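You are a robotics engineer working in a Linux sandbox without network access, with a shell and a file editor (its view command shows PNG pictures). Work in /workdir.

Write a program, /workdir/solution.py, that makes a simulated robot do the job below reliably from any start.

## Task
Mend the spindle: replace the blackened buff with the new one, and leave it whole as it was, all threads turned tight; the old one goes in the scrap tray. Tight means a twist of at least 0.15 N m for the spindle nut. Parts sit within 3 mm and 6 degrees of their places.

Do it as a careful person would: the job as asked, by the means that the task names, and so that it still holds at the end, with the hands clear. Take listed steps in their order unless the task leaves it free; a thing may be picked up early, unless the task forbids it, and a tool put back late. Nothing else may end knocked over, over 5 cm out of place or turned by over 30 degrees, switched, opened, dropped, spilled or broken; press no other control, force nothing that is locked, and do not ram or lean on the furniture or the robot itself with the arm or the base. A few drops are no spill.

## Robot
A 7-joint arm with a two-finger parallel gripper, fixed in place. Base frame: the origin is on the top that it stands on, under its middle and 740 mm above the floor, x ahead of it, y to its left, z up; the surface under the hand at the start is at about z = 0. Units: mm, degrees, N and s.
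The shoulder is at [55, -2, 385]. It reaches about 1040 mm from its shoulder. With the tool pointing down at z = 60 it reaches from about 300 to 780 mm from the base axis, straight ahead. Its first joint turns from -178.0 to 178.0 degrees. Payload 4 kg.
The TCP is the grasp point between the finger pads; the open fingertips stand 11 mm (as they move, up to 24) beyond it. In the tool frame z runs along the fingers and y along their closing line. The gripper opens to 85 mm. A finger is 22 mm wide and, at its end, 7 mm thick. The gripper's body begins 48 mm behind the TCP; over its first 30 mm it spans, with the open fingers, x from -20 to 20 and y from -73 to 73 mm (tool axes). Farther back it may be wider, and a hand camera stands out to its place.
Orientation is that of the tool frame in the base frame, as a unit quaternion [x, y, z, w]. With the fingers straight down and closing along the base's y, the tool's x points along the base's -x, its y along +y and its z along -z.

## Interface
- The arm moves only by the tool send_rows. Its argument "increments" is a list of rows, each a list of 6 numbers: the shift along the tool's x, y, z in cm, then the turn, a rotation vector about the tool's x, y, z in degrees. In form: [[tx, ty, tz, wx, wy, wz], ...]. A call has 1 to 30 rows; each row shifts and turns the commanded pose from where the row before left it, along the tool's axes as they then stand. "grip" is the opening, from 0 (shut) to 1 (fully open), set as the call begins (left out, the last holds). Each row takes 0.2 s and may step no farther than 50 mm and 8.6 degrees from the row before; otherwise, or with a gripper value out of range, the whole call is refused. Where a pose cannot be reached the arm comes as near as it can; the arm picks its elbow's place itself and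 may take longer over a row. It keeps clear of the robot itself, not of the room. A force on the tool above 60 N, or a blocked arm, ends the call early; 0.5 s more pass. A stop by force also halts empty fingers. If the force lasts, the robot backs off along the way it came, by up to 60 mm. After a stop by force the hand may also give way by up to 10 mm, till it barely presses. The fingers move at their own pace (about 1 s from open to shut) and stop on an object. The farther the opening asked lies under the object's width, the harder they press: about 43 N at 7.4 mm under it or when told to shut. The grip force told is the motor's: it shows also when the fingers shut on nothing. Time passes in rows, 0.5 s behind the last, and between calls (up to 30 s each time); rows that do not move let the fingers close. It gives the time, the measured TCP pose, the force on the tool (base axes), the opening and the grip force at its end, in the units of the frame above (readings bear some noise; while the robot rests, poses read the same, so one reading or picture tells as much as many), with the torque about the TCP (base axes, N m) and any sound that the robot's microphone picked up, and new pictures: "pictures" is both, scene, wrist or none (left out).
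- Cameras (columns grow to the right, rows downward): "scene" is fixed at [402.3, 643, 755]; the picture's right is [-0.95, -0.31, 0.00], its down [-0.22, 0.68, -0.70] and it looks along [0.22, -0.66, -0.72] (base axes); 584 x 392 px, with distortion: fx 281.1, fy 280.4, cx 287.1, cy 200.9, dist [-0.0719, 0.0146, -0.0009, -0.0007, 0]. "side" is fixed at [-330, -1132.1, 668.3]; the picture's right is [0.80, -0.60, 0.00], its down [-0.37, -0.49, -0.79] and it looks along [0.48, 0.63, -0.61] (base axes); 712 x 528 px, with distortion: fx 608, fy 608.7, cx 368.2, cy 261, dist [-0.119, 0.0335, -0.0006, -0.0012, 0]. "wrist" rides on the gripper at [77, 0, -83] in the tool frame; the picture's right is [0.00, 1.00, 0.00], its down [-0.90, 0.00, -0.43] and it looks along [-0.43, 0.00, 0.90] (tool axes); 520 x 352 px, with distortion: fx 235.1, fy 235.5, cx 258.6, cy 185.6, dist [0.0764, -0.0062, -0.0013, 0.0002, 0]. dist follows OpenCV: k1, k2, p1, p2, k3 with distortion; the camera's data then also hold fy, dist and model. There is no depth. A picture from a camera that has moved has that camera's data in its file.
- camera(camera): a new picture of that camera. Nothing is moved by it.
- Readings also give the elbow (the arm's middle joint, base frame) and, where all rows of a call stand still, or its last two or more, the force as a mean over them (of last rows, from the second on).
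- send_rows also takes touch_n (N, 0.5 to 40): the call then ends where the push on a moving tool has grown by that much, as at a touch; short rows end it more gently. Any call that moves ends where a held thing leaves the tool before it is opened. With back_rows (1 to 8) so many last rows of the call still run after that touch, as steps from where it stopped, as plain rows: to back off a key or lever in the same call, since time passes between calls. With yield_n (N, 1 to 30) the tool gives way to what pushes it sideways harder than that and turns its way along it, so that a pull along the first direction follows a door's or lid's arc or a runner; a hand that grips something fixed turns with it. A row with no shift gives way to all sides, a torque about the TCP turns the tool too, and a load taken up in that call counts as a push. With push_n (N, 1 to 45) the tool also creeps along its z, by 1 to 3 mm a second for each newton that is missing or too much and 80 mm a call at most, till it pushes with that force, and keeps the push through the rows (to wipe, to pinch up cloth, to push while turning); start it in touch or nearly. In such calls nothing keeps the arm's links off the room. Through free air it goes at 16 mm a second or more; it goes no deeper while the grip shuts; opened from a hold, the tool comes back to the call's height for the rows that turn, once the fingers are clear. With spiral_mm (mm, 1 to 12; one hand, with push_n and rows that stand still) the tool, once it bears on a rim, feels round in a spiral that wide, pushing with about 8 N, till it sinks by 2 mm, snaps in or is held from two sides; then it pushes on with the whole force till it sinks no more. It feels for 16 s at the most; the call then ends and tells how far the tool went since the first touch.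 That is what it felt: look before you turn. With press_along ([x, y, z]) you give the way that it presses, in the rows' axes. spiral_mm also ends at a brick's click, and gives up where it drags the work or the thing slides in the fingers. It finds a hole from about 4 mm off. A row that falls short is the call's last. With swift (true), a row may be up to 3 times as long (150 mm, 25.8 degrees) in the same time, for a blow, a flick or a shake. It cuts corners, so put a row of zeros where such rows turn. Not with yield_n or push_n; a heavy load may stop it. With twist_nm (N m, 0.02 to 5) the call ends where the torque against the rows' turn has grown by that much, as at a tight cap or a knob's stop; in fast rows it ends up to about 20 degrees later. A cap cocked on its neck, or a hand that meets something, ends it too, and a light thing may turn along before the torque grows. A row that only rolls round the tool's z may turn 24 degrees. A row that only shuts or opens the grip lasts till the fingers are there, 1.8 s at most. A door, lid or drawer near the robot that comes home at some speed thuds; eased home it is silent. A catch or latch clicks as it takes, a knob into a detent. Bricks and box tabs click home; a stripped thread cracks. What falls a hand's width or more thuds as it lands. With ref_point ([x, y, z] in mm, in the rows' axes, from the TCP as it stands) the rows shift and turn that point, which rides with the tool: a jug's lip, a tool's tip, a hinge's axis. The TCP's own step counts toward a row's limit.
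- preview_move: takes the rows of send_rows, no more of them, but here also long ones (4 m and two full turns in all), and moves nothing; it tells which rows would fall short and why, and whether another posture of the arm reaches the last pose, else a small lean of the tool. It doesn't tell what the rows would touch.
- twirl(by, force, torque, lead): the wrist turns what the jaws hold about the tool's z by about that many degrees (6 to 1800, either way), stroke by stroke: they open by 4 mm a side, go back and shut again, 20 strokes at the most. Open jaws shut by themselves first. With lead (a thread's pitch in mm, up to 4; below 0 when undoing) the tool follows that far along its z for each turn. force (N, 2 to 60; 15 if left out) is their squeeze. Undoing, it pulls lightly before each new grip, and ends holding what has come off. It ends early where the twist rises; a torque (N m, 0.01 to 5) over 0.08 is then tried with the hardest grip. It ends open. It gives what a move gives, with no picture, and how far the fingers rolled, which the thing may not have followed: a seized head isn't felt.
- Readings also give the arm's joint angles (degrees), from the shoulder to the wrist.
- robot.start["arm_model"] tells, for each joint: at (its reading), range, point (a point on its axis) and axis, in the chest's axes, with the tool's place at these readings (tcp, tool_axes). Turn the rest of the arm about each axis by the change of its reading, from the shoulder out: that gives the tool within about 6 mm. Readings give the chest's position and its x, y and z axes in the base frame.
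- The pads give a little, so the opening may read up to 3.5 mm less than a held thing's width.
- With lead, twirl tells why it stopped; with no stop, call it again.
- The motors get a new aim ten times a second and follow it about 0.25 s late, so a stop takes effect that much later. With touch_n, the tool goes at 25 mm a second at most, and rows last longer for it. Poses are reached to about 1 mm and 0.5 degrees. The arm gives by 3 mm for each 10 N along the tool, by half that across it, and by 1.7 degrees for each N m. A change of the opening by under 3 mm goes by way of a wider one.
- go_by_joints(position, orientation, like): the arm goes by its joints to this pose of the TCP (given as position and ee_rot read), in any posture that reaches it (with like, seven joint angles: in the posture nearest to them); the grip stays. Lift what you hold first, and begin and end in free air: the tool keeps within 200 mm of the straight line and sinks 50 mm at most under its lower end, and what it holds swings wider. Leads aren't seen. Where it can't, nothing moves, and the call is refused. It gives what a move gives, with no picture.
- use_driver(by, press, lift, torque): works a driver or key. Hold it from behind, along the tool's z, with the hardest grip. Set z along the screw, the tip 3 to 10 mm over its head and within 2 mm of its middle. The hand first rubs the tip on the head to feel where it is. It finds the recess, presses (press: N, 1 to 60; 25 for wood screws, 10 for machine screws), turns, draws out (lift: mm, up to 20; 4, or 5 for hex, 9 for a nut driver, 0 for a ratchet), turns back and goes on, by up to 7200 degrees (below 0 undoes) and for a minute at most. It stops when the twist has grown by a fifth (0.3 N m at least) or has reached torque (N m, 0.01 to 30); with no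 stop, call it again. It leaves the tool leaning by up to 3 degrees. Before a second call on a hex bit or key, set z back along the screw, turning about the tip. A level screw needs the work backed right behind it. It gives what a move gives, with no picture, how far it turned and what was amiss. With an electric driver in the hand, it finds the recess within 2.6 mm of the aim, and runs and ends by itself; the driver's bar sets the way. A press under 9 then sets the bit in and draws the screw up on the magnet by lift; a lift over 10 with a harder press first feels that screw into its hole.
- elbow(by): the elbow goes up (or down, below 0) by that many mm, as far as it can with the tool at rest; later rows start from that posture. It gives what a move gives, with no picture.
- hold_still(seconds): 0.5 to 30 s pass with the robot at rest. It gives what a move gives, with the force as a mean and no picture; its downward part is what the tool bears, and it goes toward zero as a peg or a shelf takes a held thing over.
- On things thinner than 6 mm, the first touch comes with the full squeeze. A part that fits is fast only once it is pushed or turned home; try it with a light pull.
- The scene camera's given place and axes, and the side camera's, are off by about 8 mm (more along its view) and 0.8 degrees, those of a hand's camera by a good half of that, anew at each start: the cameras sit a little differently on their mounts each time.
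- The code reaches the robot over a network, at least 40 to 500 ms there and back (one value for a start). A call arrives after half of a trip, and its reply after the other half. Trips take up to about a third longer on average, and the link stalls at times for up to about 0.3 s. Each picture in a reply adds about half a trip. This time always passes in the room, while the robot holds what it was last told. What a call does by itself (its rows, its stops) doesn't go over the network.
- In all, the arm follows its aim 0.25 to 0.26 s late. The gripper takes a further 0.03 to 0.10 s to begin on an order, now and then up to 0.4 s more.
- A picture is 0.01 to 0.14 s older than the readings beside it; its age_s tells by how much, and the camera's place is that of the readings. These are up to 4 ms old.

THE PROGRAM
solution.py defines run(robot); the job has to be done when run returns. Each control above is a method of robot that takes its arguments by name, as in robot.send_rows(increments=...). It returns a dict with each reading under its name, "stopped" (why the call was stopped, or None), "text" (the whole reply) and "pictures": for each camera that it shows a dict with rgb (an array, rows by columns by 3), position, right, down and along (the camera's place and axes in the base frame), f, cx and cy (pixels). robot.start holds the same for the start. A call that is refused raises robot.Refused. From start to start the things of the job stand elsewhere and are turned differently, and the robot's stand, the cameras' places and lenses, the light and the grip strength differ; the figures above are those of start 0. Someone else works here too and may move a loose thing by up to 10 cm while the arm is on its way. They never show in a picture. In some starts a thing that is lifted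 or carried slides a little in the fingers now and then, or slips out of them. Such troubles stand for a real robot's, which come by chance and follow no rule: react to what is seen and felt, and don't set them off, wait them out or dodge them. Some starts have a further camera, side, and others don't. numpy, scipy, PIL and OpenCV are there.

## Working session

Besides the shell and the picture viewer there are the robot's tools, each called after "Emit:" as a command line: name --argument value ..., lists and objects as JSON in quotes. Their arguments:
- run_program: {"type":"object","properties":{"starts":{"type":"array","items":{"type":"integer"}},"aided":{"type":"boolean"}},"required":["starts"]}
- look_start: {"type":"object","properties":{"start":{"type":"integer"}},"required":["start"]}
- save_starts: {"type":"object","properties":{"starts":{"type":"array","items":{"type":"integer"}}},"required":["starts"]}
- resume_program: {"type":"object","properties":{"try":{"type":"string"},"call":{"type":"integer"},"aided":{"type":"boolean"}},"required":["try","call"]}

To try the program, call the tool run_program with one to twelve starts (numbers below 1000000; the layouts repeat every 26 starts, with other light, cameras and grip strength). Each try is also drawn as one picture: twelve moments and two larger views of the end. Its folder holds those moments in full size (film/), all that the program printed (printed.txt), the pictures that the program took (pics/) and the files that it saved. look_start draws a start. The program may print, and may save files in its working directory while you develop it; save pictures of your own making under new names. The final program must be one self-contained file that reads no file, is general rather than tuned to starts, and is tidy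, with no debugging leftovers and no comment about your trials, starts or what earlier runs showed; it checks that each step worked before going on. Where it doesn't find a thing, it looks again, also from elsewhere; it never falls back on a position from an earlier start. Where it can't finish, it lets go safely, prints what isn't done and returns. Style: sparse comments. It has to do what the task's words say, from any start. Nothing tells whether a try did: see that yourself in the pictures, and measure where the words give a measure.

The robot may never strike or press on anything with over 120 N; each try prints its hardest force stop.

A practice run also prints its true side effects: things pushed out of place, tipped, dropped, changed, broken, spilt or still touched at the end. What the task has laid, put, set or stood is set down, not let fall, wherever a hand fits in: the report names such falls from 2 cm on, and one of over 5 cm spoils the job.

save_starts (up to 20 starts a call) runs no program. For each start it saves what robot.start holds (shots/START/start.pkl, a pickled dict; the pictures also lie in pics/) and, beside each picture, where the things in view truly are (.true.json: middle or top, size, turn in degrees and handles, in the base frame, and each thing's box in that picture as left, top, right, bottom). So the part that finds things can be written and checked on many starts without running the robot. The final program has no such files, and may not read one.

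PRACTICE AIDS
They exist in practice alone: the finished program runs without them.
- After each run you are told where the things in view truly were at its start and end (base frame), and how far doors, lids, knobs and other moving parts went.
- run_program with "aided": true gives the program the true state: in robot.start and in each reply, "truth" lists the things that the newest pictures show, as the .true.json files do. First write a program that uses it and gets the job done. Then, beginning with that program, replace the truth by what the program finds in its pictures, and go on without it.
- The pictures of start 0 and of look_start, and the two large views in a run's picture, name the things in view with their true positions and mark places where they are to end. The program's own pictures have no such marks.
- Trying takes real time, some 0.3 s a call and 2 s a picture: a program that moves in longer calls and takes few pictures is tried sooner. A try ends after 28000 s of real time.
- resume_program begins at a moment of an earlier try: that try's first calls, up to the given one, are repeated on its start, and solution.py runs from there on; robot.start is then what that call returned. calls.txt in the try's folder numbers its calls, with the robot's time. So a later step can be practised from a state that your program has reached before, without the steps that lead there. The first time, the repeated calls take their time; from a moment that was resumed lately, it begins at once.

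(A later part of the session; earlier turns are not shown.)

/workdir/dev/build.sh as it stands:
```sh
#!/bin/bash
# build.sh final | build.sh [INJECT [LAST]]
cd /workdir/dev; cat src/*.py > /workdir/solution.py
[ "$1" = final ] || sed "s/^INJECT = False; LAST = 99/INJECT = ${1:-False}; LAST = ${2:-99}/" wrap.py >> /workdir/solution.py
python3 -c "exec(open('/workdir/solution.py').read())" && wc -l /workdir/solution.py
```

Emit:
run_program --starts '[1018,1044,1070,400,401,402,403,404,405,406,407,408]' --aided true

```text
start 1018: the program ran to its end; ended at 28 s after 10 calls; force stops 0; side effects: none; picture: runs/035_start1018/film.png
truly, at the start (base frame, mm): spindle stand middle [105.0, -666.0, 77.0], turned -88.0 degrees; green abrasive wheel middle [105.0, -666.0, 46.0], turned -88.0 degrees; buff middle [214.0, -423.0, 8.0], turned 91.0 degrees; stitched cotton wheel middle [105.0, -666.0, 105.0], turned -88.0 degrees; clamp flange middle [105.0, -666.0, 120.0], turned -88.0 degrees; spindle nut middle [105.0, -666.0, 134.0], turned -88.0 degrees; tip cap middle [105.0, -666.0, 153.0], turned -88.0 degrees; blackened buff middle [105.0, -666.0, 74.0], turned -88.0 degrees; worn tray top [93.0, -830.0, 4.0], turned -94.0 degrees; spindle leaflet middle [391.0, -586.0, 133.0], turned -92.0 degrees; spares board middle [41.0, -335.0, 9.0], turned -87.0 degrees; polishing cloth middle [286.0, -4.0, 17.0], its own corners [[221.0, 56.0, 12.0], [199.0, -17.0, 10.0], [349.0, -23.0, 1.0], [337.0, 93.0, 1.0]], 25% lying open
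truly, at the end (base frame, mm): spindle stand middle [105.0, -666.0, 77.0], turned -88.0 degrees; green abrasive wheel middle [105.0, -666.0, 46.0], turned -88.0 degrees; buff middle [214.0, -423.0, 8.0], turned 91.0 degrees; stitched cotton wheel middle [105.0, -666.0, 105.0], turned -88.0 degrees; clamp flange middle [105.0, -666.0, 120.0], turned -88.0 degrees; spindle nut middle [105.0, -666.0, 134.0], turned -88.0 degrees; tip cap middle [105.0, -666.0, 153.0], turned -88.0 degrees; blackened buff middle [105.0, -666.0, 74.0], turned -88.0 degrees; worn tray top [93.0, -830.0, 4.0], turned -94.0 degrees; scrap tray middle [93.0, -830.0, 15.0], turned -94.0 degrees; spindle leaflet middle [391.0, -586.0, 133.0], turned -92.0 degrees
MODE 1
OFF [-66.  95.   0.]
guess 0 0.89 [  74. -488.    0.]
The spindle is mended, its nut tight at 0.00 N m; the old buff is in the scrap tray.

start 1044: the program ran to its end; ended at 29 s after 10 calls; force stops 0; side effects: none; picture: runs/035_start1044/film.png
truly, at the start (base frame, mm): spindle stand middle [105.0, -666.0, 77.0], turned -88.0 degrees; green abrasive wheel middle [105.0, -666.0, 46.0], turned -88.0 degrees; buff middle [214.0, -423.0, 8.0], turned 91.0 degrees; stitched cotton wheel middle [105.0, -666.0, 105.0], turned -88.0 degrees; clamp flange middle [105.0, -666.0, 120.0], turned -88.0 degrees; spindle nut middle [105.0, -666.0, 134.0], turned -88.0 degrees; tip cap middle [105.0, -666.0, 153.0], turned -88.0 degrees; blackened buff middle [105.0, -666.0, 74.0], turned -88.0 degrees; worn tray top [93.0, -830.0, 4.0], turned -94.0 degrees; spares board middle [41.0, -335.0, 9.0], turned -87.0 degrees
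truly, at the end (base frame, mm): spindle stand middle [105.0, -666.0, 77.0], turned -88.0 degrees; green abrasive wheel middle [105.0, -666.0, 46.0], turned -88.0 degrees; buff middle [214.0, -423.0, 8.0], turned 91.0 degrees; stitched cotton wheel middle [105.0, -666.0, 105.0], turned -88.0 degrees; clamp flange middle [105.0, -666.0, 120.0], turned -88.0 degrees; spindle nut middle [105.0, -666.0, 134.0], turned -88.0 degrees; tip cap middle [105.0, -666.0, 153.0], turned -88.0 degrees; blackened buff middle [105.0, -666.0, 74.0], turned -88.0 degrees; worn tray top [93.0, -830.0, 4.0], turned -94.0 degrees; scrap tray middle [93.0, -830.0, 15.0], turned -94.0 degrees; spindle leaflet middle [391.0, -586.0, 133.0], turned -92.0 degrees; spares board middle [41.0, -335.0, 9.0], turned -87.0 degrees
MODE 2
OFF [ -39. -122.    0.]
guess 0 0.92 [  78. -734.    0.]
The spindle is mended, its nut tight at 0.00 N m; the old buff is in the scrap tray.

start 1070: the program ran to its end; ended at 22 s after 9 calls; force stops 0; side effects: none; picture: runs/035_start1070/film.png
truly, at the start (base frame, mm): spindle stand middle [105.0, -666.0, 77.0], turned -88.0 degrees; green abrasive wheel middle [105.0, -666.0, 46.0], turned -88.0 degrees; buff middle [214.0, -423.0, 8.0], turned 91.0 degrees; stitched cotton wheel middle [105.0, -666.0, 105.0], turned -88.0 degrees; clamp flange middle [105.0, -666.0, 120.0], turned -88.0 degrees; spindle nut middle [105.0, -666.0, 134.0], turned -88.0 degrees; tip cap middle [105.0, -666.0, 153.0], turned -88.0 degrees; blackened buff middle [105.0, -666.0, 74.0], turned -88.0 degrees; worn tray top [92.0, -830.0, 4.0], turned -94.0 degrees; spares board middle [41.0, -335.0, 9.0], turned -87.0 degrees; spindle leaflet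 middle [391.0, -586.0, 133.0], turned -92.0 degrees
truly, at the end (base frame, mm): spindle stand middle [105.0, -666.0, 77.0], turned -88.0 degrees; green abrasive wheel middle [105.0, -666.0, 46.0], turned -88.0 degrees; buff middle [214.0, -423.0, 8.0], turned 91.0 degrees; stitched cotton wheel middle [105.0, -666.0, 105.0], turned -88.0 degrees; clamp flange middle [105.0, -666.0, 120.0], turned -88.0 degrees; spindle nut middle [105.0, -666.0, 134.0], turned -88.0 degrees; tip cap middle [105.0, -666.0, 153.0], turned -88.0 degrees; blackened buff middle [105.0, -666.0, 74.0], turned -88.0 degrees; worn tray top [92.0, -830.0, 4.0], turned -94.0 degrees; scrap tray middle [92.0, -830.0, 15.0], turned -94.0 degrees; spindle leaflet middle [391.0, -586.0, 133.0], turned -92.0 degrees; spares board middle [41.0, -335.0, 9.0], turned -87.0 degrees
MODE 0
guess 0 0.65 [ 106. -654.    0.]
The spindle is mended, its nut tight at 0.00 N m; the old buff is in the scrap tray.

start 400: the program ran to its end; ended at 25 s after 10 calls; force stops 0; side effects: none; picture: runs/035_start400/film.png
truly, at the start (base frame, mm): spindle stand middle [390.0, 531.0, 77.0], turned 59.0 degrees; green abrasive wheel middle [390.0, 531.0, 46.0], turned 59.0 degrees; buff middle [307.0, 327.0, 17.0], turned -173.0 degrees; stitched cotton wheel middle [390.0, 531.0, 105.0], turned 59.0 degrees; clamp flange middle [390.0, 531.0, 120.0], turned 59.0 degrees; spindle nut middle [390.0, 531.0, 134.0], turned 59.0 degrees; tip cap middle [390.0, 531.0, 153.0], turned 59.0 degrees; blackened buff middle [390.0, 531.0, 74.0], turned 59.0 degrees; worn tray top [545.0, 656.0, 4.0], turned 20.0 degrees; spares board middle [224.0, 259.0, 9.0], turned 56.0 degrees
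truly, at the end (base frame, mm): spindle stand middle [390.0, 531.0, 77.0], turned 59.0 degrees; green abrasive wheel middle [390.0, 531.0, 46.0], turned 59.0 degrees; buff middle [307.0, 327.0, 17.0], turned -173.0 degrees; stitched cotton wheel middle [390.0, 531.0, 105.0], turned 59.0 degrees; clamp flange middle [390.0, 531.0, 120.0], turned 59.0 degrees; spindle nut middle [390.0, 531.0, 134.0], turned 59.0 degrees; tip cap middle [390.0, 531.0, 153.0], turned 59.0 degrees; blackened buff middle [390.0, 531.0, 74.0], turned 59.0 degrees; worn tray top [545.0, 656.0, 4.0], turned 20.0 degrees; spindle leaflet middle [182.0, 676.0, 133.0], turned 43.0 degrees; scrap tray middle [545.0, 656.0, 15.0], turned 20.0 degrees; spares board middle [224.0, 259.0, 9.0], turned 56.0 degrees
MODE 2
OFF [-29. 145.   0.]
guess 0 0.83 [353. 674.   0.]
The spindle is mended, its nut tight at 0.00 N m; the old buff is in the scrap tray.

start 401: the program ran to its end; ended at 24 s after 9 calls; force stops 0; side effects: none; picture: runs/035_start401/film.png
truly, at the start (base frame, mm): spindle stand middle [55.0, -597.0, 77.0], turned -63.0 degrees; green abrasive wheel middle [55.0, -597.0, 46.0], turned -63.0 degrees; buff middle [207.0, -311.0, 13.0], turned -23.0 degrees; stitched cotton wheel middle [55.0, -597.0, 105.0], turned -63.0 degrees; clamp flange middle [55.0, -597.0, 120.0], turned -63.0 degrees; spindle nut middle [55.0, -597.0, 134.0], turned -63.0 degrees; tip cap middle [55.0, -597.0, 153.0], turned -63.0 degrees; blackened buff middle [55.0, -597.0, 74.0], turned -63.0 degrees; worn tray top [19.0, -775.0, 4.0], turned -98.0 degrees; spares board middle [81.0, -257.0, 9.0], turned -98.0 degrees; scrap tray middle [19.0, -775.0, 15.0],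 turned -98.0 degrees
truly, at the end (base frame, mm): spindle stand middle [55.0, -597.0, 77.0], turned -63.0 degrees; green abrasive wheel middle [55.0, -597.0, 46.0], turned -63.0 degrees; buff middle [207.0, -311.0, 13.0], turned -23.0 degrees; stitched cotton wheel middle [55.0, -597.0, 105.0], turned -63.0 degrees; clamp flange middle [55.0, -597.0, 120.0], turned -63.0 degrees; spindle nut middle [55.0, -597.0, 134.0], turned -63.0 degrees; tip cap middle [55.0, -597.0, 153.0], turned -63.0 degrees; blackened buff middle [55.0, -597.0, 74.0], turned -63.0 degrees; worn tray top [19.0, -775.0, 4.0], turned -98.0 degrees; scrap tray middle [19.0, -775.0, 15.0], turned -98.0 degrees; spindle leaflet middle [420.0, -566.0, 133.0], turned -104.0 degrees
MODE 0
guess 0 0.72 [  62. -606.    0.]
The spindle is mended, its nut tight at 0.00 N m; the old buff is in the scrap tray.

start 402: the program ran to its end; ended at 24 s after 10 calls; force stops 0; side effects: none; picture: runs/035_start402/film.png
truly, at the start (base frame, mm): spindle stand middle [21.0, -544.0, 77.0], turned -143.0 degrees; green abrasive wheel middle [21.0, -544.0, 46.0], turned -143.0 degrees; buff middle [184.0, -465.0, 8.0], turned 165.0 degrees; stitched cotton wheel middle [21.0, -544.0, 105.0], turned -143.0 degrees; clamp flange middle [21.0, -544.0, 120.0], turned -143.0 degrees; spindle nut middle [21.0, -544.0, 134.0], turned -143.0 degrees; tip cap middle [21.0, -544.0, 153.0], turned -143.0 degrees; blackened buff middle [21.0, -544.0, 74.0], turned -143.0 degrees; worn tray top [79.0, -792.0, 4.0], turned -88.0 degrees; spindle leaflet middle [391.0, -514.0, 133.0], turned -102.0 degrees; spares board middle [112.0, -280.0, 9.0], turned -94.0 degrees
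truly, at the end (base frame, mm): spindle stand middle [21.0, -544.0, 77.0], turned -143.0 degrees; green abrasive wheel middle [21.0, -544.0, 46.0], turned -143.0 degrees; buff middle [184.0, -465.0, 8.0], turned 165.0 degrees; stitched cotton wheel middle [21.0, -544.0, 105.0], turned -143.0 degrees; clamp flange middle [21.0, -544.0, 120.0], turned -143.0 degrees; spindle nut middle [21.0, -544.0, 134.0], turned -143.0 degrees; tip cap middle [21.0, -544.0, 153.0], turned -143.0 degrees; blackened buff middle [21.0, -544.0, 74.0], turned -143.0 degrees; worn tray top [79.0, -792.0, 4.0], turned -88.0 degrees; scrap tray middle [79.0, -792.0, 15.0], turned -88.0 degrees; spares board middle [112.0, -280.0, 9.0], turned -94.0 degrees; spindle leaflet middle [391.0, -514.0, 133.0], turned -102.0 degrees
MODE 1
OFF [-129.   50.    0.]
guess 0 0.83 [-113. -492.    0.]
The spindle is mended, its nut tight at 0.00 N m; the old buff is in the scrap tray.

start 403: the program ran to its end; ended at 25 s after 10 calls; force stops 0; side effects: none; picture: runs/035_start403/film.png
truly, at the start (base frame, mm): spindle stand middle [-2.0, -508.0, 77.0], turned -117.0 degrees; green abrasive wheel middle [-2.0, -508.0, 46.0], turned -117.0 degrees; wheel spacer middle [-2.0, -508.0, 59.0], turned -117.0 degrees; buff middle [77.0, -277.0, 17.0], turned -59.0 degrees; wheel spacer middle [-2.0, -508.0, 89.0], turned -117.0 degrees; stitched cotton wheel middle [-2.0, -508.0, 105.0], turned -117.0 degrees; clamp flange middle [-2.0, -508.0, 120.0], turned -117.0 degrees; spindle nut middle [-2.0, -508.0, 134.0], turned -117.0 degrees; tip cap middle [-2.0, -508.0, 153.0], turned -117.0 degrees; blackened buff middle [-2.0, -508.0, 74.0], turned -117.0 degrees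; worn tray top [74.0, -749.0, 4.0], turned -124.0 degrees
truly, at the end (base frame, mm): spindle stand middle [-2.0, -508.0, 77.0], turned -117.0 degrees; green abrasive wheel middle [-2.0, -508.0, 46.0], turned -117.0 degrees; wheel spacer middle [-2.0, -508.0, 59.0], turned -117.0 degrees; buff middle [77.0, -277.0, 17.0], turned -59.0 degrees; wheel spacer middle [-2.0, -508.0, 89.0], turned -117.0 degrees; stitched cotton wheel middle [-2.0, -508.0, 105.0], turned -117.0 degrees; clamp flange middle [-2.0, -508.0, 120.0], turned -117.0 degrees; spindle nut middle [-2.0, -508.0, 134.0], turned -117.0 degrees; tip cap middle [-2.0, -508.0, 153.0], turned -117.0 degrees; blackened buff middle [-2.0, -508.0, 74.0], turned -117.0 degrees; worn tray top [74.0, -749.0, 4.0], turned -124.0 degrees; scrap tray middle [74.0, -749.0, 15.0], turned -124.0 degrees; spares board middle [37.0, -259.0, 9.0], turned -94.0 degrees; spindle leaflet middle [343.0, -500.0, 133.0], turned -93.0 degrees
MODE 1
OFF [ 84. -91.   0.]
guess 0 0.81 [  85. -585.    0.]
The spindle is mended, its nut tight at 0.00 N m; the old buff is in the scrap tray.

start 404: the program ran to its end; ended at 23 s after 10 calls; force stops 0; side effects: none; picture: runs/035_start404/film.png
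truly, at the start (base frame, mm): spindle stand middle [3.0, -660.0, 77.0], turned -83.0 degrees; green abrasive wheel middle [3.0, -660.0, 46.0], turned -83.0 degrees; buff middle [86.0, -538.0, 8.0], turned 70.0 degrees; stitched cotton wheel middle [3.0, -660.0, 105.0], turned -83.0 degrees; clamp flange middle [3.0, -660.0, 120.0], turned -83.0 degrees; spindle nut middle [3.0, -660.0, 134.0], turned -83.0 degrees; tip cap middle [3.0, -660.0, 153.0], turned -83.0 degrees; blackened buff middle [3.0, -660.0, 74.0], turned -83.0 degrees; worn tray top [81.0, -831.0, 4.0], turned -115.0 degrees; spindle leaflet middle [300.0, -492.0, 133.0], turned -77.0 degrees
truly, at the end (base frame, mm): spindle stand middle [3.0, -660.0, 77.0], turned -83.0 degrees; green abrasive wheel middle [3.0, -660.0, 46.0], turned -83.0 degrees; buff middle [86.0, -538.0, 8.0], turned 70.0 degrees; stitched cotton wheel middle [3.0, -660.0, 105.0], turned -83.0 degrees; clamp flange middle [3.0, -660.0, 120.0], turned -83.0 degrees; spindle nut middle [3.0, -660.0, 134.0], turned -83.0 degrees; tip cap middle [3.0, -660.0, 153.0], turned -83.0 degrees; blackened buff middle [3.0, -660.0, 74.0], turned -83.0 degrees; worn tray top [81.0, -831.0, 4.0], turned -115.0 degrees; scrap tray middle [81.0, -831.0, 15.0], turned -115.0 degrees; spindle leaflet middle [300.0, -492.0, 133.0], turned -77.0 degrees; spares board middle [20.0, -333.0, 9.0], turned -87.0 degrees
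MODE 1
OFF [-10. 145.   0.]
guess 0 0.86 [ -17. -508.    0.]
The spindle is mended, its nut tight at 0.00 N m; the old buff is in the scrap tray.

start 405: the program ran to its end; ended at 26 s after 10 calls; force stops 0; side effects: none; picture: runs/035_start405/film.png
truly, at the start (base frame, mm): spindle stand middle [157.0, -553.0, 77.0], turned -60.0 degrees; green abrasive wheel middle [157.0, -553.0, 46.0], turned -60.0 degrees; buff middle [93.0, -305.0, 17.0], turned -138.0 degrees; stitched cotton wheel middle [157.0, -553.0, 105.0], turned -60.0 degrees; clamp flange middle [157.0, -553.0, 120.0], turned -60.0 degrees; spindle nut middle [157.0, -553.0, 134.0], turned -60.0 degrees; tip cap middle [157.0, -553.0, 153.0], turned -60.0 degrees; blackened buff middle [157.0, -553.0, 74.0], turned -60.0 degrees; worn tray top [0.0, -780.0, 4.0], turned -119.0 degrees; spares board middle [69.0, -268.0, 9.0], turned -74.0 degrees
truly, at the end (base frame, mm): spindle stand middle [157.0, -553.0, 77.0], turned -60.0 degrees; green abrasive wheel middle [157.0, -553.0, 46.0], turned -60.0 degrees; buff middle [93.0, -305.0, 17.0], turned -138.0 degrees; stitched cotton wheel middle [157.0, -553.0, 105.0], turned -60.0 degrees; clamp flange middle [157.0, -553.0, 120.0], turned -60.0 degrees; spindle nut middle [157.0, -553.0, 134.0], turned -60.0 degrees; tip cap middle [157.0, -553.0, 153.0], turned -60.0 degrees; blackened buff middle [157.0, -553.0, 74.0], turned -60.0 degrees; worn tray top [0.0, -780.0, 4.0], turned -119.0 degrees; spindle leaflet middle [404.0, -559.0, 133.0], turned -95.0 degrees; scrap tray middle [0.0, -780.0, 15.0], turned -119.0 degrees; spares board middle [69.0, -268.0, 9.0], turned -74.0 degrees
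MODE 1
OFF [ -85. -104.    0.]
guess 0 0.83 [  87. -653.    0.]
The spindle is mended, its nut tight at 0.00 N m; the old buff is in the scrap tray.

start 406: the program ran to its end; ended at 27 s after 10 calls; force stops 0; side effects: none; picture: runs/035_start406/film.png
truly, at the start (base frame, mm): spindle stand middle [430.0, 466.0, 77.0], turned 34.0 degrees; green abrasive wheel middle [430.0, 466.0, 46.0], turned 34.0 degrees; buff middle [378.0, 337.0, 8.0], turned 82.0 degrees; stitched cotton wheel middle [430.0, 466.0, 105.0], turned 34.0 degrees; clamp flange middle [430.0, 466.0, 120.0], turned 34.0 degrees; spindle nut middle [430.0, 466.0, 134.0], turned 34.0 degrees; tip cap middle [430.0, 466.0, 153.0], turned 34.0 degrees; blackened buff middle [430.0, 466.0, 74.0], turned 34.0 degrees; worn tray top [624.0, 555.0, 4.0], turned 25.0 degrees
truly, at the end (base frame, mm): spindle stand middle [430.0, 466.0, 77.0], turned 34.0 degrees; green abrasive wheel middle [430.0, 466.0, 46.0], turned 34.0 degrees; buff middle [378.0, 337.0, 8.0], turned 82.0 degrees; stitched cotton wheel middle [430.0, 466.0, 105.0], turned 34.0 degrees; clamp flange middle [430.0, 466.0, 120.0], turned 34.0 degrees; spindle nut middle [430.0, 466.0, 134.0], turned 34.0 degrees; tip cap middle [430.0, 466.0, 153.0], turned 34.0 degrees; blackened buff middle [430.0, 466.0, 74.0], turned 34.0 degrees; worn tray top [624.0, 555.0, 4.0], turned 25.0 degrees; scrap tray middle [624.0, 555.0, 15.0], turned 25.0 degrees; spindle leaflet middle [153.0, 581.0, 133.0], turned 45.0 degrees; spares board middle [198.0, 272.0, 9.0], turned 43.0 degrees
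MODE 2
OFF [-99. -45.   0.]
guess 0 0.83 [330. 415.   0.]
The spindle is mended, its nut tight at 0.00 N m; the old buff is in the scrap tray.

start 407: the program ran to its end; ended at 26 s after 10 calls; force stops 0; side effects: none; picture: runs/035_start407/film.png
truly, at the start (base frame, mm): spindle stand middle [-13.0, -628.0, 77.0], turned -82.0 degrees; green abrasive wheel middle [-13.0, -628.0, 46.0], turned -82.0 degrees; buff middle [-21.0, -497.0, 8.0], turned -10.0 degrees; stitched cotton wheel middle [-13.0, -628.0, 105.0], turned -82.0 degrees; clamp flange middle [-13.0, -628.0, 120.0], turned -82.0 degrees; spindle nut middle [-13.0, -628.0, 134.0], turned -82.0 degrees; tip cap middle [-13.0, -628.0, 153.0], turned -82.0 degrees; blackened buff middle [-13.0, -628.0, 74.0], turned -82.0 degrees; worn tray top [53.0, -824.0, 4.0], turned -79.0 degrees; spares board middle [30.0, -319.0, 9.0], turned -106.0 degrees
truly, at the end (base frame, mm): spindle stand middle [-13.0, -628.0, 77.0], turned -82.0 degrees; green abrasive wheel middle [-13.0, -628.0, 46.0], turned -82.0 degrees; buff middle [-21.0, -497.0, 8.0], turned -10.0 degrees; stitched cotton wheel middle [-13.0, -628.0, 105.0], turned -82.0 degrees; clamp flange middle [-13.0, -628.0, 120.0], turned -82.0 degrees; spindle nut middle [-13.0, -628.0, 134.0], turned -82.0 degrees; tip cap middle [-13.0, -628.0, 153.0], turned -82.0 degrees; blackened buff middle [-13.0, -628.0, 74.0], turned -82.0 degrees; worn tray top [53.0, -824.0, 4.0], turned -79.0 degrees; scrap tray middle [53.0, -824.0, 15.0], turned -79.0 degrees; spindle leaflet middle [295.0, -579.0, 133.0], turned -90.0 degrees; spares board middle [30.0, -319.0, 9.0], turned -106.0 degrees
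MODE 2
OFF [-94. -51.   0.]
guess 0 0.83 [ -99. -673.    0.]
The spindle is mended, its nut tight at 0.00 N m; the old buff is in the scrap tray.

start 408: the program ran to its end; ended at 26 s after 10 calls; force stops 0; side effects: none; picture: runs/035_start408/film.png
truly, at the start (base frame, mm): spindle stand middle [390.0, 498.0, 77.0], turned 46.0 degrees; green abrasive wheel middle [390.0, 498.0, 46.0], turned 46.0 degrees; buff middle [217.0, 363.0, 17.0], turned -74.0 degrees; stitched cotton wheel middle [390.0, 498.0, 105.0], turned 46.0 degrees; clamp flange middle [390.0, 498.0, 120.0], turned 46.0 degrees; spindle nut middle [390.0, 498.0, 134.0], turned 46.0 degrees; tip cap middle [390.0, 498.0, 153.0], turned 46.0 degrees; blackened buff middle [390.0, 498.0, 74.0], turned 46.0 degrees; worn tray top [541.0, 704.0, 4.0], turned 47.0 degrees
truly, at the end (base frame, mm): spindle stand middle [390.0, 498.0, 77.0], turned 46.0 degrees; green abrasive wheel middle [390.0, 498.0, 46.0], turned 46.0 degrees; buff middle [217.0, 363.0, 17.0], turned -74.0 degrees; stitched cotton wheel middle [390.0, 498.0, 105.0], turned 46.0 degrees; clamp flange middle [390.0, 498.0, 120.0], turned 46.0 degrees; spindle nut middle [390.0, 498.0, 134.0], turned 46.0 degrees; tip cap middle [390.0, 498.0, 153.0], turned 46.0 degrees; blackened buff middle [390.0, 498.0, 74.0], turned 46.0 degrees; worn tray top [541.0, 704.0, 4.0], turned 47.0 degrees; spindle leaflet middle [154.0, 700.0, 133.0], turned 35.0 degrees; scrap tray middle [541.0, 704.0, 15.0], turned 47.0 degrees; spares board middle [203.0, 318.0, 9.0], turned 34.0 degrees
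MODE 1
OFF [124. -58.   0.]
guess 0 0.86 [533. 474.   0.]
The spindle is mended, its nut tight at 0.00 N m; the old buff is in the scrap tray.
```

```bash
cd /workdir; for d in runs/035_start*; do echo -n "$d "; grep -h "# calibrate" $d/log.txt | cut -c1-110 | tr '\n' ' '; grep -h "TRUE spindle stand" $d/log.txt | head -1; done; dev/build.sh final; cp solution.py /tmp/final_v8.py; awk 'length>120' solution.py | wc -l; python3 -m pyflakes solution.py 2>&1 | head
```

```text
runs/035_start1018     # calibrate () -> ([ 105.38 -665.07    0.  ] 1.71 [ 0.03 -1.13 11.44 -0.65  0.41 -0.08])       TRUE spindle stand [105.0, -666.0, 77.0] 0
runs/035_start1044     # calibrate () -> ([ 105.   -665.09    0.  ] 1.69 [ 4.98 -1.3  -9.38  0.01  0.49 -0.19])       TRUE spindle stand [105.0, -666.0, 77.0] 0
runs/035_start1070     # calibrate () -> ([ 104.54 -666.59    0.  ] 1.96 [  2.26  -3.66 -10.52  -0.36  -0.3   -0.08])       TRUE spindle stand [105.0, -666.0, 77.0] 0
runs/035_start400     # calibrate () -> ([389.94 530.69   0.  ] 59.01 [-6.01 -4.62  8.2  -0.28  0.45 -0.65])       TRUE spindle stand [390.0, 531.0, 77.0] 0
runs/035_start401     # calibrate () -> ([  55.45 -597.19    0.  ] 26.87 [ 4.51  0.5   7.31 -0.24 -0.15 -0.08])       TRUE spindle stand [55.0, -597.0, 77.0] 0
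runs/035_start402     # calibrate () -> ([  20.4  -544.48    0.  ] 37.26 [ 0.24  0.25 -6.55 -0.16  0.54  0.13])       TRUE spindle stand [21.0, -544.0, 77.0] 0
runs/035_start403     # calibrate () -> ([  -1.88 -507.52    0.  ] 63.35 [-6.35 -1.02 -2.47  0.15  0.32  0.72])       TRUE spindle stand [-2.0, -508.0, 77.0] 0
runs/035_start404     # calibrate () -> ([   1.81 -659.69    0.  ] 7.31 [ 0.98  0.16  5.38 -0.85  1.14  0.01])       TRUE spindle stand [3.0, -660.0, 77.0] 0
runs/035_start405     # calibrate () -> ([ 156.72 -552.86    0.  ] 29.74 [-1.23  0.51  4.9  -0.53 -0.11  0.01])       TRUE spindle stand [157.0, -553.0, 77.0] 0
runs/035_start406     # calibrate () -> ([430.43 466.38   0.  ] 33.76 [ 0.72  2.73 -3.73 -0.09  0.03  0.08])       TRUE spindle stand [430.0, 466.0, 77.0] 0
runs/035_start407     # calibrate () -> ([ -13.02 -627.01    0.  ] 8.08 [-1.89  2.37  2.81 -0.07  0.36 -0.29])       TRUE spindle stand [-13.0, -628.0, 77.0] 0
runs/035_start408     # calibrate () -> ([389.69 498.47   0.  ] 45.60 [ 1.95  2.04  5.73 -0.12  0.19 -0.07])       TRUE spindle stand [390.0, 498.0, 77.0] 0
1397 /workdir/solution.py
0
python3.13: No module named pyflakes
```

Emit:
run_program --starts '[2000,2001,2002,2003,2004,2005,2006,2007,2008,2009,2010,2011]'

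```text
start 2000: the program ran to its end; ended at 848 s after 345 calls; force stops 0; side effects: none; picture: runs/036_start2000/film.png
truly, at the start (base frame, mm): spindle stand middle [344.0, 517.0, 77.0], turned 46.0 degrees; green abrasive wheel middle [344.0, 517.0, 46.0], turned 46.0 degrees; buff middle [407.0, 412.0, 8.0], turned -113.0 degrees; stitched cotton wheel middle [344.0, 517.0, 105.0], turned 46.0 degrees; clamp flange middle [344.0, 517.0, 120.0], turned 46.0 degrees; spindle nut middle [344.0, 517.0, 134.0], turned 46.0 degrees; tip cap middle [344.0, 517.0, 153.0], turned 46.0 degrees; blackened buff middle [344.0, 517.0, 74.0], turned 46.0 degrees; worn tray top [575.0, 569.0, 4.0], turned 30.0 degrees; spindle leaflet middle [143.0, 576.0, 133.0], turned 44.0 degrees
truly, at the end (base frame, mm): spindle stand middle [344.0, 517.0, 77.0], turned 46.0 degrees; green abrasive wheel middle [344.0, 517.0, 46.0], turned 46.0 degrees; buff middle [345.0, 517.0, 74.0], turned -86.0 degrees; stitched cotton wheel middle [344.0, 517.0, 105.0], turned 46.0 degrees; clamp flange middle [345.0, 517.0, 120.0], turned 39.0 degrees; spindle nut middle [344.0, 517.0, 134.0], turned -124.0 degrees; tip cap middle [344.0, 517.0, 153.0], turned -16.0 degrees; blackened buff middle [576.0, 570.0, 12.0], turned -6.0 degrees; worn tray top [575.0, 569.0, 4.0], turned 30.0 degrees; spindle leaflet middle [143.0, 576.0, 133.0], turned 44.0 degrees; scrap tray middle [575.0, 569.0, 15.0], turned 30.0 degrees; spares board middle [239.0, 249.0, 9.0], turned 59.0 degrees
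Trying again: the nut slips out of the fingers.
Trying again: the fingers miss the cap.
The spindle is mended, its nut tight at 0.29 N m; the old buff is in the scrap tray.

start 2001: the program ran to its end; ended at 833 s after 319 calls; force stops 0; side effects: none; picture: runs/036_start2001/film.png
truly, at the start (base frame, mm): spindle stand middle [161.0, -547.0, 77.0], turned -83.0 degrees; green abrasive wheel middle [161.0, -547.0, 46.0], turned -83.0 degrees; buff middle [204.0, -425.0, 8.0], turned 42.0 degrees; stitched cotton wheel middle [161.0, -547.0, 105.0], turned -83.0 degrees; clamp flange middle [161.0, -547.0, 120.0], turned -83.0 degrees; spindle nut middle [161.0, -547.0, 134.0], turned -83.0 degrees; tip cap middle [161.0, -547.0, 153.0], turned -83.0 degrees; blackened buff middle [161.0, -547.0, 74.0], turned -83.0 degrees; worn tray top [96.0, -808.0, 4.0], turned -91.0 degrees; spindle leaflet middle [411.0, -561.0, 133.0], turned -79.0 degrees
truly, at the end (base frame, mm): spindle stand middle [161.0, -547.0, 77.0], turned -83.0 degrees; green abrasive wheel middle [161.0, -547.0, 46.0], turned -83.0 degrees; buff middle [160.0, -548.0, 74.0], turned 54.0 degrees; stitched cotton wheel middle [160.0, -547.0, 105.0], turned -82.0 degrees; clamp flange middle [160.0, -547.0, 120.0], turned -84.0 degrees; spindle nut middle [161.0, -547.0, 134.0], turned 30.0 degrees; tip cap middle [161.0, -547.0, 153.0], turned -81.0 degrees; blackened buff middle [95.0, -809.0, 12.0], turned -136.0 degrees; worn tray top [96.0, -808.0, 4.0], turned -91.0 degrees; spindle leaflet middle [411.0, -561.0, 133.0], turned -79.0 degrees; spares board middle [39.0, -324.0, 9.0], turned -87.0 degrees; scrap tray middle [96.0, -808.0, 15.0],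 turned -91.0 degrees
Trying again: the blackened buff slips out of the fingers.
The spindle is mended, its nut tight at 0.38 N m; the old buff is in the scrap tray.

start 2002: the program ran to its end; ended at 819 s after 339 calls; force stops 0; side effects: none; picture: runs/036_start2002/film.png
truly, at the start (base frame, mm): spindle stand middle [130.0, -566.0, 77.0], turned -116.0 degrees; green abrasive wheel middle [130.0, -566.0, 46.0], turned -116.0 degrees; buff middle [104.0, -414.0, 15.0], turned 135.0 degrees; stitched cotton wheel middle [130.0, -566.0, 105.0], turned -116.0 degrees; clamp flange middle [130.0, -566.0, 120.0], turned -116.0 degrees; spindle nut middle [130.0, -566.0, 134.0], turned -116.0 degrees; tip cap middle [130.0, -566.0, 153.0], turned -116.0 degrees; blackened buff middle [130.0, -566.0, 74.0], turned -116.0 degrees; worn tray top [42.0, -777.0, 4.0], turned -102.0 degrees; spindle leaflet middle [367.0, -573.0, 133.0], turned -92.0 degrees; spares board middle [79.0, -294.0, 9.0], turned -72.0 degrees
truly, at the end (base frame, mm): spindle stand middle [130.0, -566.0, 77.0], turned -116.0 degrees; green abrasive wheel middle [130.0, -566.0, 46.0], turned -116.0 degrees; buff middle [130.0, -566.0, 74.0], turned 130.0 degrees; stitched cotton wheel middle [131.0, -566.0, 105.0], turned -116.0 degrees; clamp flange middle [131.0, -566.0, 120.0], turned -130.0 degrees; spindle nut middle [130.0, -566.0, 134.0], turned 19.0 degrees; tip cap middle [130.0, -566.0, 153.0], turned -119.0 degrees; blackened buff middle [44.0, -775.0, 12.0], turned -166.0 degrees; worn tray top [42.0, -777.0, 4.0], turned -102.0 degrees; spindle leaflet middle [367.0, -573.0, 133.0], turned -92.0 degrees; scrap tray middle [42.0, -777.0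, 15.0], turned -102.0 degrees; spares board middle [79.0, -294.0, 9.0], turned -72.0 degrees
Trying again: the fingers miss the spacer.
The spindle is mended, its nut tight at 0.38 N m; the old buff is in the scrap tray.

start 2003: the program ran to its end; ended at 702 s after 304 calls; force stops 0; side effects: none; picture: runs/036_start2003/film.png
truly, at the start (base frame, mm): spindle stand middle [394.0, 492.0, 77.0], turned 85.0 degrees; green abrasive wheel middle [394.0, 492.0, 46.0], turned 85.0 degrees; wheel spacer middle [394.0, 492.0, 59.0], turned 85.0 degrees; buff middle [305.0, 360.0, 17.0], turned 89.0 degrees; wheel spacer middle [394.0, 492.0, 89.0], turned 85.0 degrees; stitched cotton wheel middle [394.0, 492.0, 105.0], turned 85.0 degrees; clamp flange middle [394.0, 492.0, 120.0], turned 85.0 degrees; spindle nut middle [394.0, 492.0, 134.0], turned 85.0 degrees; tip cap middle [394.0, 492.0, 153.0], turned 85.0 degrees; blackened buff middle [394.0, 492.0, 74.0], turned 85.0 degrees; worn tray top [515.0, 644.0, 4.0], turned 28.0 degrees; spindle leaflet middle [143.0, 599.0, 133.0], turned 43.0 degrees; spares board middle [224.0, 270.0, 9.0], turned 21.0 degrees
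truly, at the end (base frame, mm): spindle stand middle [394.0, 492.0, 77.0], turned 85.0 degrees; green abrasive wheel middle [394.0, 492.0, 46.0], turned 85.0 degrees; wheel spacer middle [394.0, 492.0, 59.0], turned 85.0 degrees; buff middle [394.0, 492.0, 74.0], turned 91.0 degrees; wheel spacer middle [394.0, 493.0, 89.0], turned -94.0 degrees; stitched cotton wheel middle [394.0, 492.0, 105.0], turned 85.0 degrees; clamp flange middle [393.0, 492.0, 120.0], turned 85.0 degrees; spindle nut middle [394.0, 492.0, 134.0], turned 135.0 degrees; tip cap middle [394.0, 492.0, 153.0], turned 87.0 degrees; blackened buff middle [514.0, 645.0, 12.0], turned 46.0 degrees; worn tray top [515.0, 644.0, 4.0], turned 28.0 degrees; spindle leaflet middle [143.0, 599.0, 133.0], turned 43.0 degrees; scrap tray middle [515.0, 644.0, 15.0], turned 28.0 degrees; spares board middle [224.0, 270.0, 9.0], turned 21.0 degrees
Trying again: the fingers miss the spacer.
The spindle is mended, its nut tight at 0.33 N m; the old buff is in the scrap tray.

start 2004: the program ran to its end; ended at 883 s after 321 calls; force stops 0; side effects: none; picture: runs/036_start2004/film.png
truly, at the start (base frame, mm): spindle stand middle [394.0, 508.0, 77.0], turned 75.0 degrees; green abrasive wheel middle [394.0, 508.0, 46.0], turned 75.0 degrees; buff middle [297.0, 382.0, 8.0], turned 49.0 degrees; stitched cotton wheel middle [394.0, 508.0, 105.0], turned 75.0 degrees; clamp flange middle [394.0, 508.0, 120.0], turned 75.0 degrees; spindle nut middle [394.0, 508.0, 134.0], turned 75.0 degrees; tip cap middle [394.0, 508.0, 153.0], turned 75.0 degrees; blackened buff middle [394.0, 508.0, 74.0], turned 75.0 degrees; worn tray top [619.0, 551.0, 4.0], turned 78.0 degrees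; spindle leaflet middle [199.0, 652.0, 133.0], turned 42.0 degrees; spares board middle [195.0, 251.0, 9.0], turned 20.0 degrees
truly, at the end (base frame, mm): spindle stand middle [394.0, 509.0, 77.0], turned 75.0 degrees; green abrasive wheel middle [394.0, 509.0, 46.0], turned 75.0 degrees; buff middle [394.0, 509.0, 74.0], turned -16.0 degrees; stitched cotton wheel middle [393.0, 508.0, 105.0], turned 75.0 degrees; clamp flange middle [394.0, 508.0, 120.0], turned 71.0 degrees; spindle nut middle [394.0, 509.0, 134.0], turned -159.0 degrees; tip cap middle [394.0, 509.0, 153.0], turned 75.0 degrees; blackened buff middle [619.0, 552.0, 12.0], turned 26.0 degrees; worn tray top [619.0, 551.0, 4.0], turned 78.0 degrees; spindle leaflet middle [199.0, 652.0, 133.0], turned 42.0 degrees; scrap tray middle [619.0, 551.0, 15.0], turned 78.0 degrees; spares board middle [194.0, 251.0, 9.0], turned 20.0 degrees
The spindle is mended, its nut tight at 0.29 N m; the old buff is in the scrap tray.

start 2005: the program ran to its end; ended at 737 s after 305 calls; force stops 0; side effects: none; picture: runs/036_start2005/film.png
truly, at the start (base frame, mm): spindle stand middle [74.0, -569.0, 77.0], turned -59.0 degrees; green abrasive wheel middle [74.0, -569.0, 46.0], turned -59.0 degrees; buff middle [197.0, -434.0, 8.0], turned -41.0 degrees; stitched cotton wheel middle [74.0, -569.0, 105.0], turned -59.0 degrees; clamp flange middle [74.0, -569.0, 120.0], turned -59.0 degrees; spindle nut middle [74.0, -569.0, 134.0], turned -59.0 degrees; tip cap middle [74.0, -569.0, 153.0], turned -59.0 degrees; blackened buff middle [74.0, -569.0, 74.0], turned -59.0 degrees; worn tray top [23.0, -768.0, 4.0], turned -73.0 degrees; spindle leaflet middle [407.0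, -546.0, 133.0], turned -73.0 degrees
truly, at the end (base frame, mm): spindle stand middle [74.0, -569.0, 77.0], turned -59.0 degrees; green abrasive wheel middle [74.0, -569.0, 46.0], turned -59.0 degrees; buff middle [74.0, -569.0, 74.0], turned -58.0 degrees; stitched cotton wheel middle [75.0, -569.0, 105.0], turned -57.0 degrees; clamp flange middle [75.0, -569.0, 120.0], turned -59.0 degrees; spindle nut middle [74.0, -569.0, 134.0], turned 75.0 degrees; tip cap middle [74.0, -569.0, 153.0], turned -60.0 degrees; blackened buff middle [21.0, -769.0, 12.0], turned -105.0 degrees; worn tray top [23.0, -768.0, 4.0], turned -73.0 degrees; scrap tray middle [23.0, -768.0, 15.0], turned -73.0 degrees; spindle leaflet middle [407.0, -546.0, 133.0], turned -73.0 degrees; spares board middle [33.0, -286.0, 9.0], turned -96.0 degrees
The spindle is mended, its nut tight at 0.29 N m; the old buff is in the scrap tray.

start 2006: the program ran to its end; ended at 907 s after 331 calls; force stops 0; side effects: none; picture: runs/036_start2006/film.png
truly, at the start (base frame, mm): spindle stand middle [105.0, -666.0, 77.0], turned -88.0 degrees; green abrasive wheel middle [105.0, -666.0, 46.0], turned -88.0 degrees; buff middle [214.0, -423.0, 8.0], turned 91.0 degrees; stitched cotton wheel middle [105.0, -666.0, 105.0], turned -88.0 degrees; clamp flange middle [105.0, -666.0, 120.0], turned -88.0 degrees; spindle nut middle [105.0, -666.0, 134.0], turned -88.0 degrees; tip cap middle [105.0, -666.0, 153.0], turned -88.0 degrees; blackened buff middle [105.0, -666.0, 74.0], turned -88.0 degrees; worn tray top [93.0, -830.0, 4.0], turned -94.0 degrees; spindle leaflet middle [391.0, -586.0, 133.0], turned -92.0 degrees; spares board middle [41.0, -335.0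, 9.0], turned -87.0 degrees
truly, at the end (base frame, mm): spindle stand middle [105.0, -666.0, 77.0], turned -88.0 degrees; green abrasive wheel middle [105.0, -666.0, 46.0], turned -88.0 degrees; buff middle [105.0, -666.0, 74.0], turned 66.0 degrees; stitched cotton wheel middle [104.0, -665.0, 105.0], turned -85.0 degrees; clamp flange middle [105.0, -665.0, 120.0], turned -96.0 degrees; spindle nut middle [105.0, -666.0, 134.0], turned 79.0 degrees; tip cap middle [105.0, -666.0, 153.0], turned -88.0 degrees; blackened buff middle [94.0, -831.0, 12.0], turned -131.0 degrees; worn tray top [93.0, -830.0, 4.0], turned -94.0 degrees; scrap tray middle [93.0, -830.0, 15.0], turned -94.0 degrees; spindle leaflet middle [391.0, -586.0, 133.0], turned -92.0 degrees; spares board middle [41.0, -335.0, 9.0], turned -87.0 degrees
Trying again: the fingers miss the new buff.
The spindle is mended, its nut tight at 0.30 N m; the old buff is in the scrap tray.

start 2007: the program ran to its end; ended at 743 s after 314 calls; force stops 0; side effects: none; picture: runs/036_start2007/film.png
truly, at the start (base frame, mm): spindle stand middle [73.0, -584.0, 77.0], turned -113.0 degrees; green abrasive wheel middle [73.0, -584.0, 46.0], turned -113.0 degrees; buff middle [144.0, -398.0, 17.0], turned 37.0 degrees; stitched cotton wheel middle [73.0, -584.0, 105.0], turned -113.0 degrees; clamp flange middle [73.0, -584.0, 120.0], turned -113.0 degrees; spindle nut middle [73.0, -584.0, 134.0], turned -113.0 degrees; tip cap middle [73.0, -584.0, 153.0], turned -113.0 degrees; blackened buff middle [73.0, -584.0, 74.0], turned -113.0 degrees; worn tray top [61.0, -788.0, 4.0], turned -101.0 degrees; spindle leaflet middle [405.0, -533.0, 133.0], turned -77.0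 degrees; spares board middle [102.0, -344.0, 9.0], turned -95.0 degrees
truly, at the end (base frame, mm): spindle stand middle [74.0, -584.0, 77.0], turned -113.0 degrees; green abrasive wheel middle [74.0, -584.0, 46.0], turned -113.0 degrees; buff middle [74.0, -584.0, 74.0], turned 23.0 degrees; stitched cotton wheel middle [74.0, -584.0, 105.0], turned -113.0 degrees; clamp flange middle [74.0, -584.0, 120.0], turned -107.0 degrees; spindle nut middle [74.0, -584.0, 134.0], turned -11.0 degrees; tip cap middle [74.0, -584.0, 153.0], turned -115.0 degrees; blackened buff middle [60.0, -785.0, 12.0], turned -166.0 degrees; worn tray top [61.0, -788.0, 4.0], turned -101.0 degrees; scrap tray middle [61.0, -788.0, 15.0], turned -101.0 degrees; spares board middle [102.0, -344.0, 9.0], turned -95.0 degrees; spindle leaflet middle [405.0, -533.0, 133.0], turned -77.0 degrees
The spindle is mended, its nut tight at 0.35 N m; the old buff is in the scrap tray.

start 2008: the program ran to its end; ended at 730 s after 290 calls; force stops 0; side effects: none; picture: runs/036_start2008/film.png
truly, at the start (base frame, mm): spindle stand middle [82.0, -562.0, 77.0], turned -107.0 degrees; green abrasive wheel middle [82.0, -562.0, 46.0], turned -107.0 degrees; buff middle [115.0, -292.0, 17.0], turned 162.0 degrees; stitched cotton wheel middle [82.0, -562.0, 105.0], turned -107.0 degrees; clamp flange middle [82.0, -562.0, 120.0], turned -107.0 degrees; spindle nut middle [82.0, -562.0, 134.0], turned -107.0 degrees; tip cap middle [82.0, -562.0, 153.0], turned -107.0 degrees; blackened buff middle [82.0, -562.0, 74.0], turned -107.0 degrees; worn tray top [81.0, -801.0, 4.0], turned -107.0 degrees; spindle leaflet middle [384.0, -508.0, 133.0], turned -90.0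 degrees; spares board middle [86.0, -276.0, 9.0], turned -90.0 degrees
truly, at the end (base frame, mm): spindle stand middle [82.0, -562.0, 77.0], turned -107.0 degrees; green abrasive wheel middle [82.0, -562.0, 46.0], turned -107.0 degrees; buff middle [82.0, -562.0, 74.0], turned 150.0 degrees; stitched cotton wheel middle [82.0, -562.0, 105.0], turned -106.0 degrees; clamp flange middle [82.0, -562.0, 120.0], turned -106.0 degrees; spindle nut middle [82.0, -562.0, 134.0], turned -14.0 degrees; tip cap middle [82.0, -562.0, 153.0], turned -107.0 degrees; blackened buff middle [83.0, -801.0, 12.0], turned -149.0 degrees; worn tray top [81.0, -801.0, 4.0], turned -107.0 degrees; spindle leaflet middle [384.0, -508.0, 133.0], turned -90.0 degrees; scrap tray middle [81.0, -801.0, 15.0], turned -107.0 degrees; spares board middle [86.0, -276.0, 9.0], turned -90.0 degrees
The spindle is mended, its nut tight at 0.37 N m; the old buff is in the scrap tray.

start 2009: the program ran to its end; ended at 853 s after 333 calls; force stops 0; side effects: none; picture: runs/036_start2009/film.png
truly, at the start (base frame, mm): spindle stand middle [410.0, 490.0, 77.0], turned 17.0 degrees; green abrasive wheel middle [410.0, 490.0, 46.0], turned 17.0 degrees; buff middle [245.0, 270.0, 17.0], turned 22.0 degrees; stitched cotton wheel middle [410.0, 490.0, 105.0], turned 17.0 degrees; clamp flange middle [410.0, 490.0, 120.0], turned 17.0 degrees; spindle nut middle [410.0, 490.0, 134.0], turned 17.0 degrees; tip cap middle [410.0, 490.0, 153.0], turned 17.0 degrees; blackened buff middle [410.0, 490.0, 74.0], turned 17.0 degrees; worn tray top [587.0, 596.0, 4.0], turned 31.0 degrees; spares board middle [267.0, 212.0, 9.0], turned 45.0 degrees
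truly, at the end (base frame, mm): spindle stand middle [410.0, 491.0, 77.0], turned 17.0 degrees; green abrasive wheel middle [410.0, 491.0, 46.0], turned 17.0 degrees; buff middle [410.0, 490.0, 74.0], turned 14.0 degrees; stitched cotton wheel middle [409.0, 490.0, 105.0], turned 20.0 degrees; clamp flange middle [409.0, 491.0, 120.0], turned 17.0 degrees; spindle nut middle [410.0, 491.0, 134.0], turned -111.0 degrees; tip cap middle [410.0, 491.0, 153.0], turned 17.0 degrees; blackened buff middle [586.0, 597.0, 12.0], turned -28.0 degrees; worn tray top [587.0, 596.0, 4.0], turned 31.0 degrees; scrap tray middle [587.0, 596.0, 15.0], turned 31.0 degrees; spindle leaflet middle [179.0, 678.0, 133.0], turned 58.0 degrees; spares board middle [267.0, 212.0, 9.0], turned 45.0 degrees
Trying again: the fingers miss the nut.
Trying again: the nut slips out of the fingers.
The spindle is mended, its nut tight at 0.33 N m; the old buff is in the scrap tray.

start 2010: the program ran to its end; ended at 811 s after 300 calls; force stops 0; side effects: none; picture: runs/036_start2010/film.png
truly, at the start (base frame, mm): spindle stand middle [66.0, -581.0, 77.0], turned -103.0 degrees; green abrasive wheel middle [66.0, -581.0, 46.0], turned -103.0 degrees; buff middle [213.0, -591.0, 8.0], turned 92.0 degrees; stitched cotton wheel middle [66.0, -581.0, 105.0], turned -103.0 degrees; clamp flange middle [66.0, -581.0, 120.0], turned -103.0 degrees; spindle nut middle [66.0, -581.0, 134.0], turned -103.0 degrees; tip cap middle [66.0, -581.0, 153.0], turned -103.0 degrees; blackened buff middle [66.0, -581.0, 74.0], turned -103.0 degrees; worn tray top [120.0, -762.0, 4.0], turned -73.0 degrees; spindle leaflet middle [386.0, -567.0, 133.0], turned -82.0 degrees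; spares board middle [100.0, -288.0, 9.0], turned -80.0 degrees
truly, at the end (base frame, mm): spindle stand middle [66.0, -581.0, 77.0], turned -104.0 degrees; green abrasive wheel middle [66.0, -581.0, 46.0], turned -104.0 degrees; buff middle [66.0, -580.0, 74.0], turned 41.0 degrees; stitched cotton wheel middle [66.0, -581.0, 105.0], turned -103.0 degrees; clamp flange middle [66.0, -581.0, 120.0], turned -84.0 degrees; spindle nut middle [66.0, -581.0, 134.0], turned 50.0 degrees; tip cap middle [66.0, -581.0, 153.0], turned -103.0 degrees; blackened buff middle [120.0, -763.0, 12.0], turned -141.0 degrees; worn tray top [120.0, -762.0, 4.0], turned -73.0 degrees; scrap tray middle [120.0, -762.0, 15.0], turned -73.0 degrees; spindle leaflet middle [386.0, -567.0, 133.0], turned -82.0 degrees; spares board middle [100.0, -288.0, 9.0], turned -80.0 degrees
Trying again: the fingers miss the flange.
The spindle is mended, its nut tight at 0.34 N m; the old buff is in the scrap tray.

start 2011: the program ran to its end; ended at 725 s after 311 calls; force stops 0; side effects: none; picture: runs/036_start2011/film.png
truly, at the start (base frame, mm): spindle stand middle [138.0, -609.0, 77.0], turned -140.0 degrees; green abrasive wheel middle [138.0, -609.0, 46.0], turned -140.0 degrees; buff middle [172.0, -427.0, 17.0], turned -71.0 degrees; stitched cotton wheel middle [138.0, -609.0, 105.0], turned -140.0 degrees; clamp flange middle [138.0, -609.0, 120.0], turned -140.0 degrees; spindle nut middle [138.0, -609.0, 134.0], turned -140.0 degrees; tip cap middle [138.0, -609.0, 153.0], turned -140.0 degrees; blackened buff middle [138.0, -609.0, 74.0], turned -140.0 degrees; worn tray top [72.0, -826.0, 4.0], turned -95.0 degrees; spindle leaflet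 middle [353.0, -555.0, 133.0], turned -92.0 degrees
truly, at the end (base frame, mm): spindle stand middle [138.0, -609.0, 77.0], turned -140.0 degrees; green abrasive wheel middle [138.0, -609.0, 46.0], turned -140.0 degrees; buff middle [137.0, -610.0, 74.0], turned -101.0 degrees; stitched cotton wheel middle [137.0, -609.0, 105.0], turned -138.0 degrees; clamp flange middle [137.0, -609.0, 120.0], turned -139.0 degrees; spindle nut middle [138.0, -609.0, 134.0], turned -19.0 degrees; tip cap middle [138.0, -609.0, 153.0], turned -139.0 degrees; blackened buff middle [72.0, -825.0, 12.0], turned 172.0 degrees; worn tray top [72.0, -826.0, 4.0], turned -95.0 degrees; spindle leaflet middle [353.0, -555.0, 133.0], turned -92.0 degrees; scrap tray middle [72.0, -826.0, 15.0], turned -95.0 degrees; spares board middle [65.0, -364.0, 9.0], turned -90.0 degrees
The spindle is mended, its nut tight at 0.40 N m; the old buff is in the scrap tray.
```

```bash
cd /workdir; cmp solution.py /tmp/final_v8.py && cmp solution.py runs/036_start2000/solution.py && echo same; grep -nE "open\(|pickle|truth|INJECT|imwrite|development" solution.py; for d in runs/036_start*; do echo "$d: $(tr '\n' '|' < $d/printed.txt | cut -c1-170)"; done
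```

```text
same
runs/036_start2000: Trying again: the nut slips out of the fingers.|Trying again: the fingers miss the cap.|The spindle is mended, its nut tight at 0.29 N m; the old buff is in the scrap tra
runs/036_start2001: Trying again: the blackened buff slips out of the fingers.|The spindle is mended, its nut tight at 0.38 N m; the old buff is in the scrap tray.|
runs/036_start2002: Trying again: the fingers miss the spacer.|The spindle is mended, its nut tight at 0.38 N m; the old buff is in the scrap tray.|
runs/036_start2003: Trying again: the fingers miss the spacer.|The spindle is mended, its nut tight at 0.33 N m; the old buff is in the scrap tray.|
runs/036_start2004: The spindle is mended, its nut tight at 0.29 N m; the old buff is in the scrap tray.|
runs/036_start2005: The spindle is mended, its nut tight at 0.29 N m; the old buff is in the scrap tray.|
runs/036_start2006: Trying again: the fingers miss the new buff.|The spindle is mended, its nut tight at 0.30 N m; the old buff is in the scrap tray.|
runs/036_start2007: The spindle is mended, its nut tight at 0.35 N m; the old buff is in the scrap tray.|
runs/036_start2008: The spindle is mended, its nut tight at 0.37 N m; the old buff is in the scrap tray.|
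runs/036_start2009: Trying again: the fingers miss the nut.|Trying again: the nut slips out of the fingers.|The spindle is mended, its nut tight at 0.33 N m; the old buff is in the scrap tra
runs/036_start2010: Trying again: the fingers miss the flange.|The spindle is mended, its nut tight at 0.34 N m; the old buff is in the scrap tray.|
runs/036_start2011: The spindle is mended, its nut tight at 0.40 N m; the old buff is in the scrap tray.|
```

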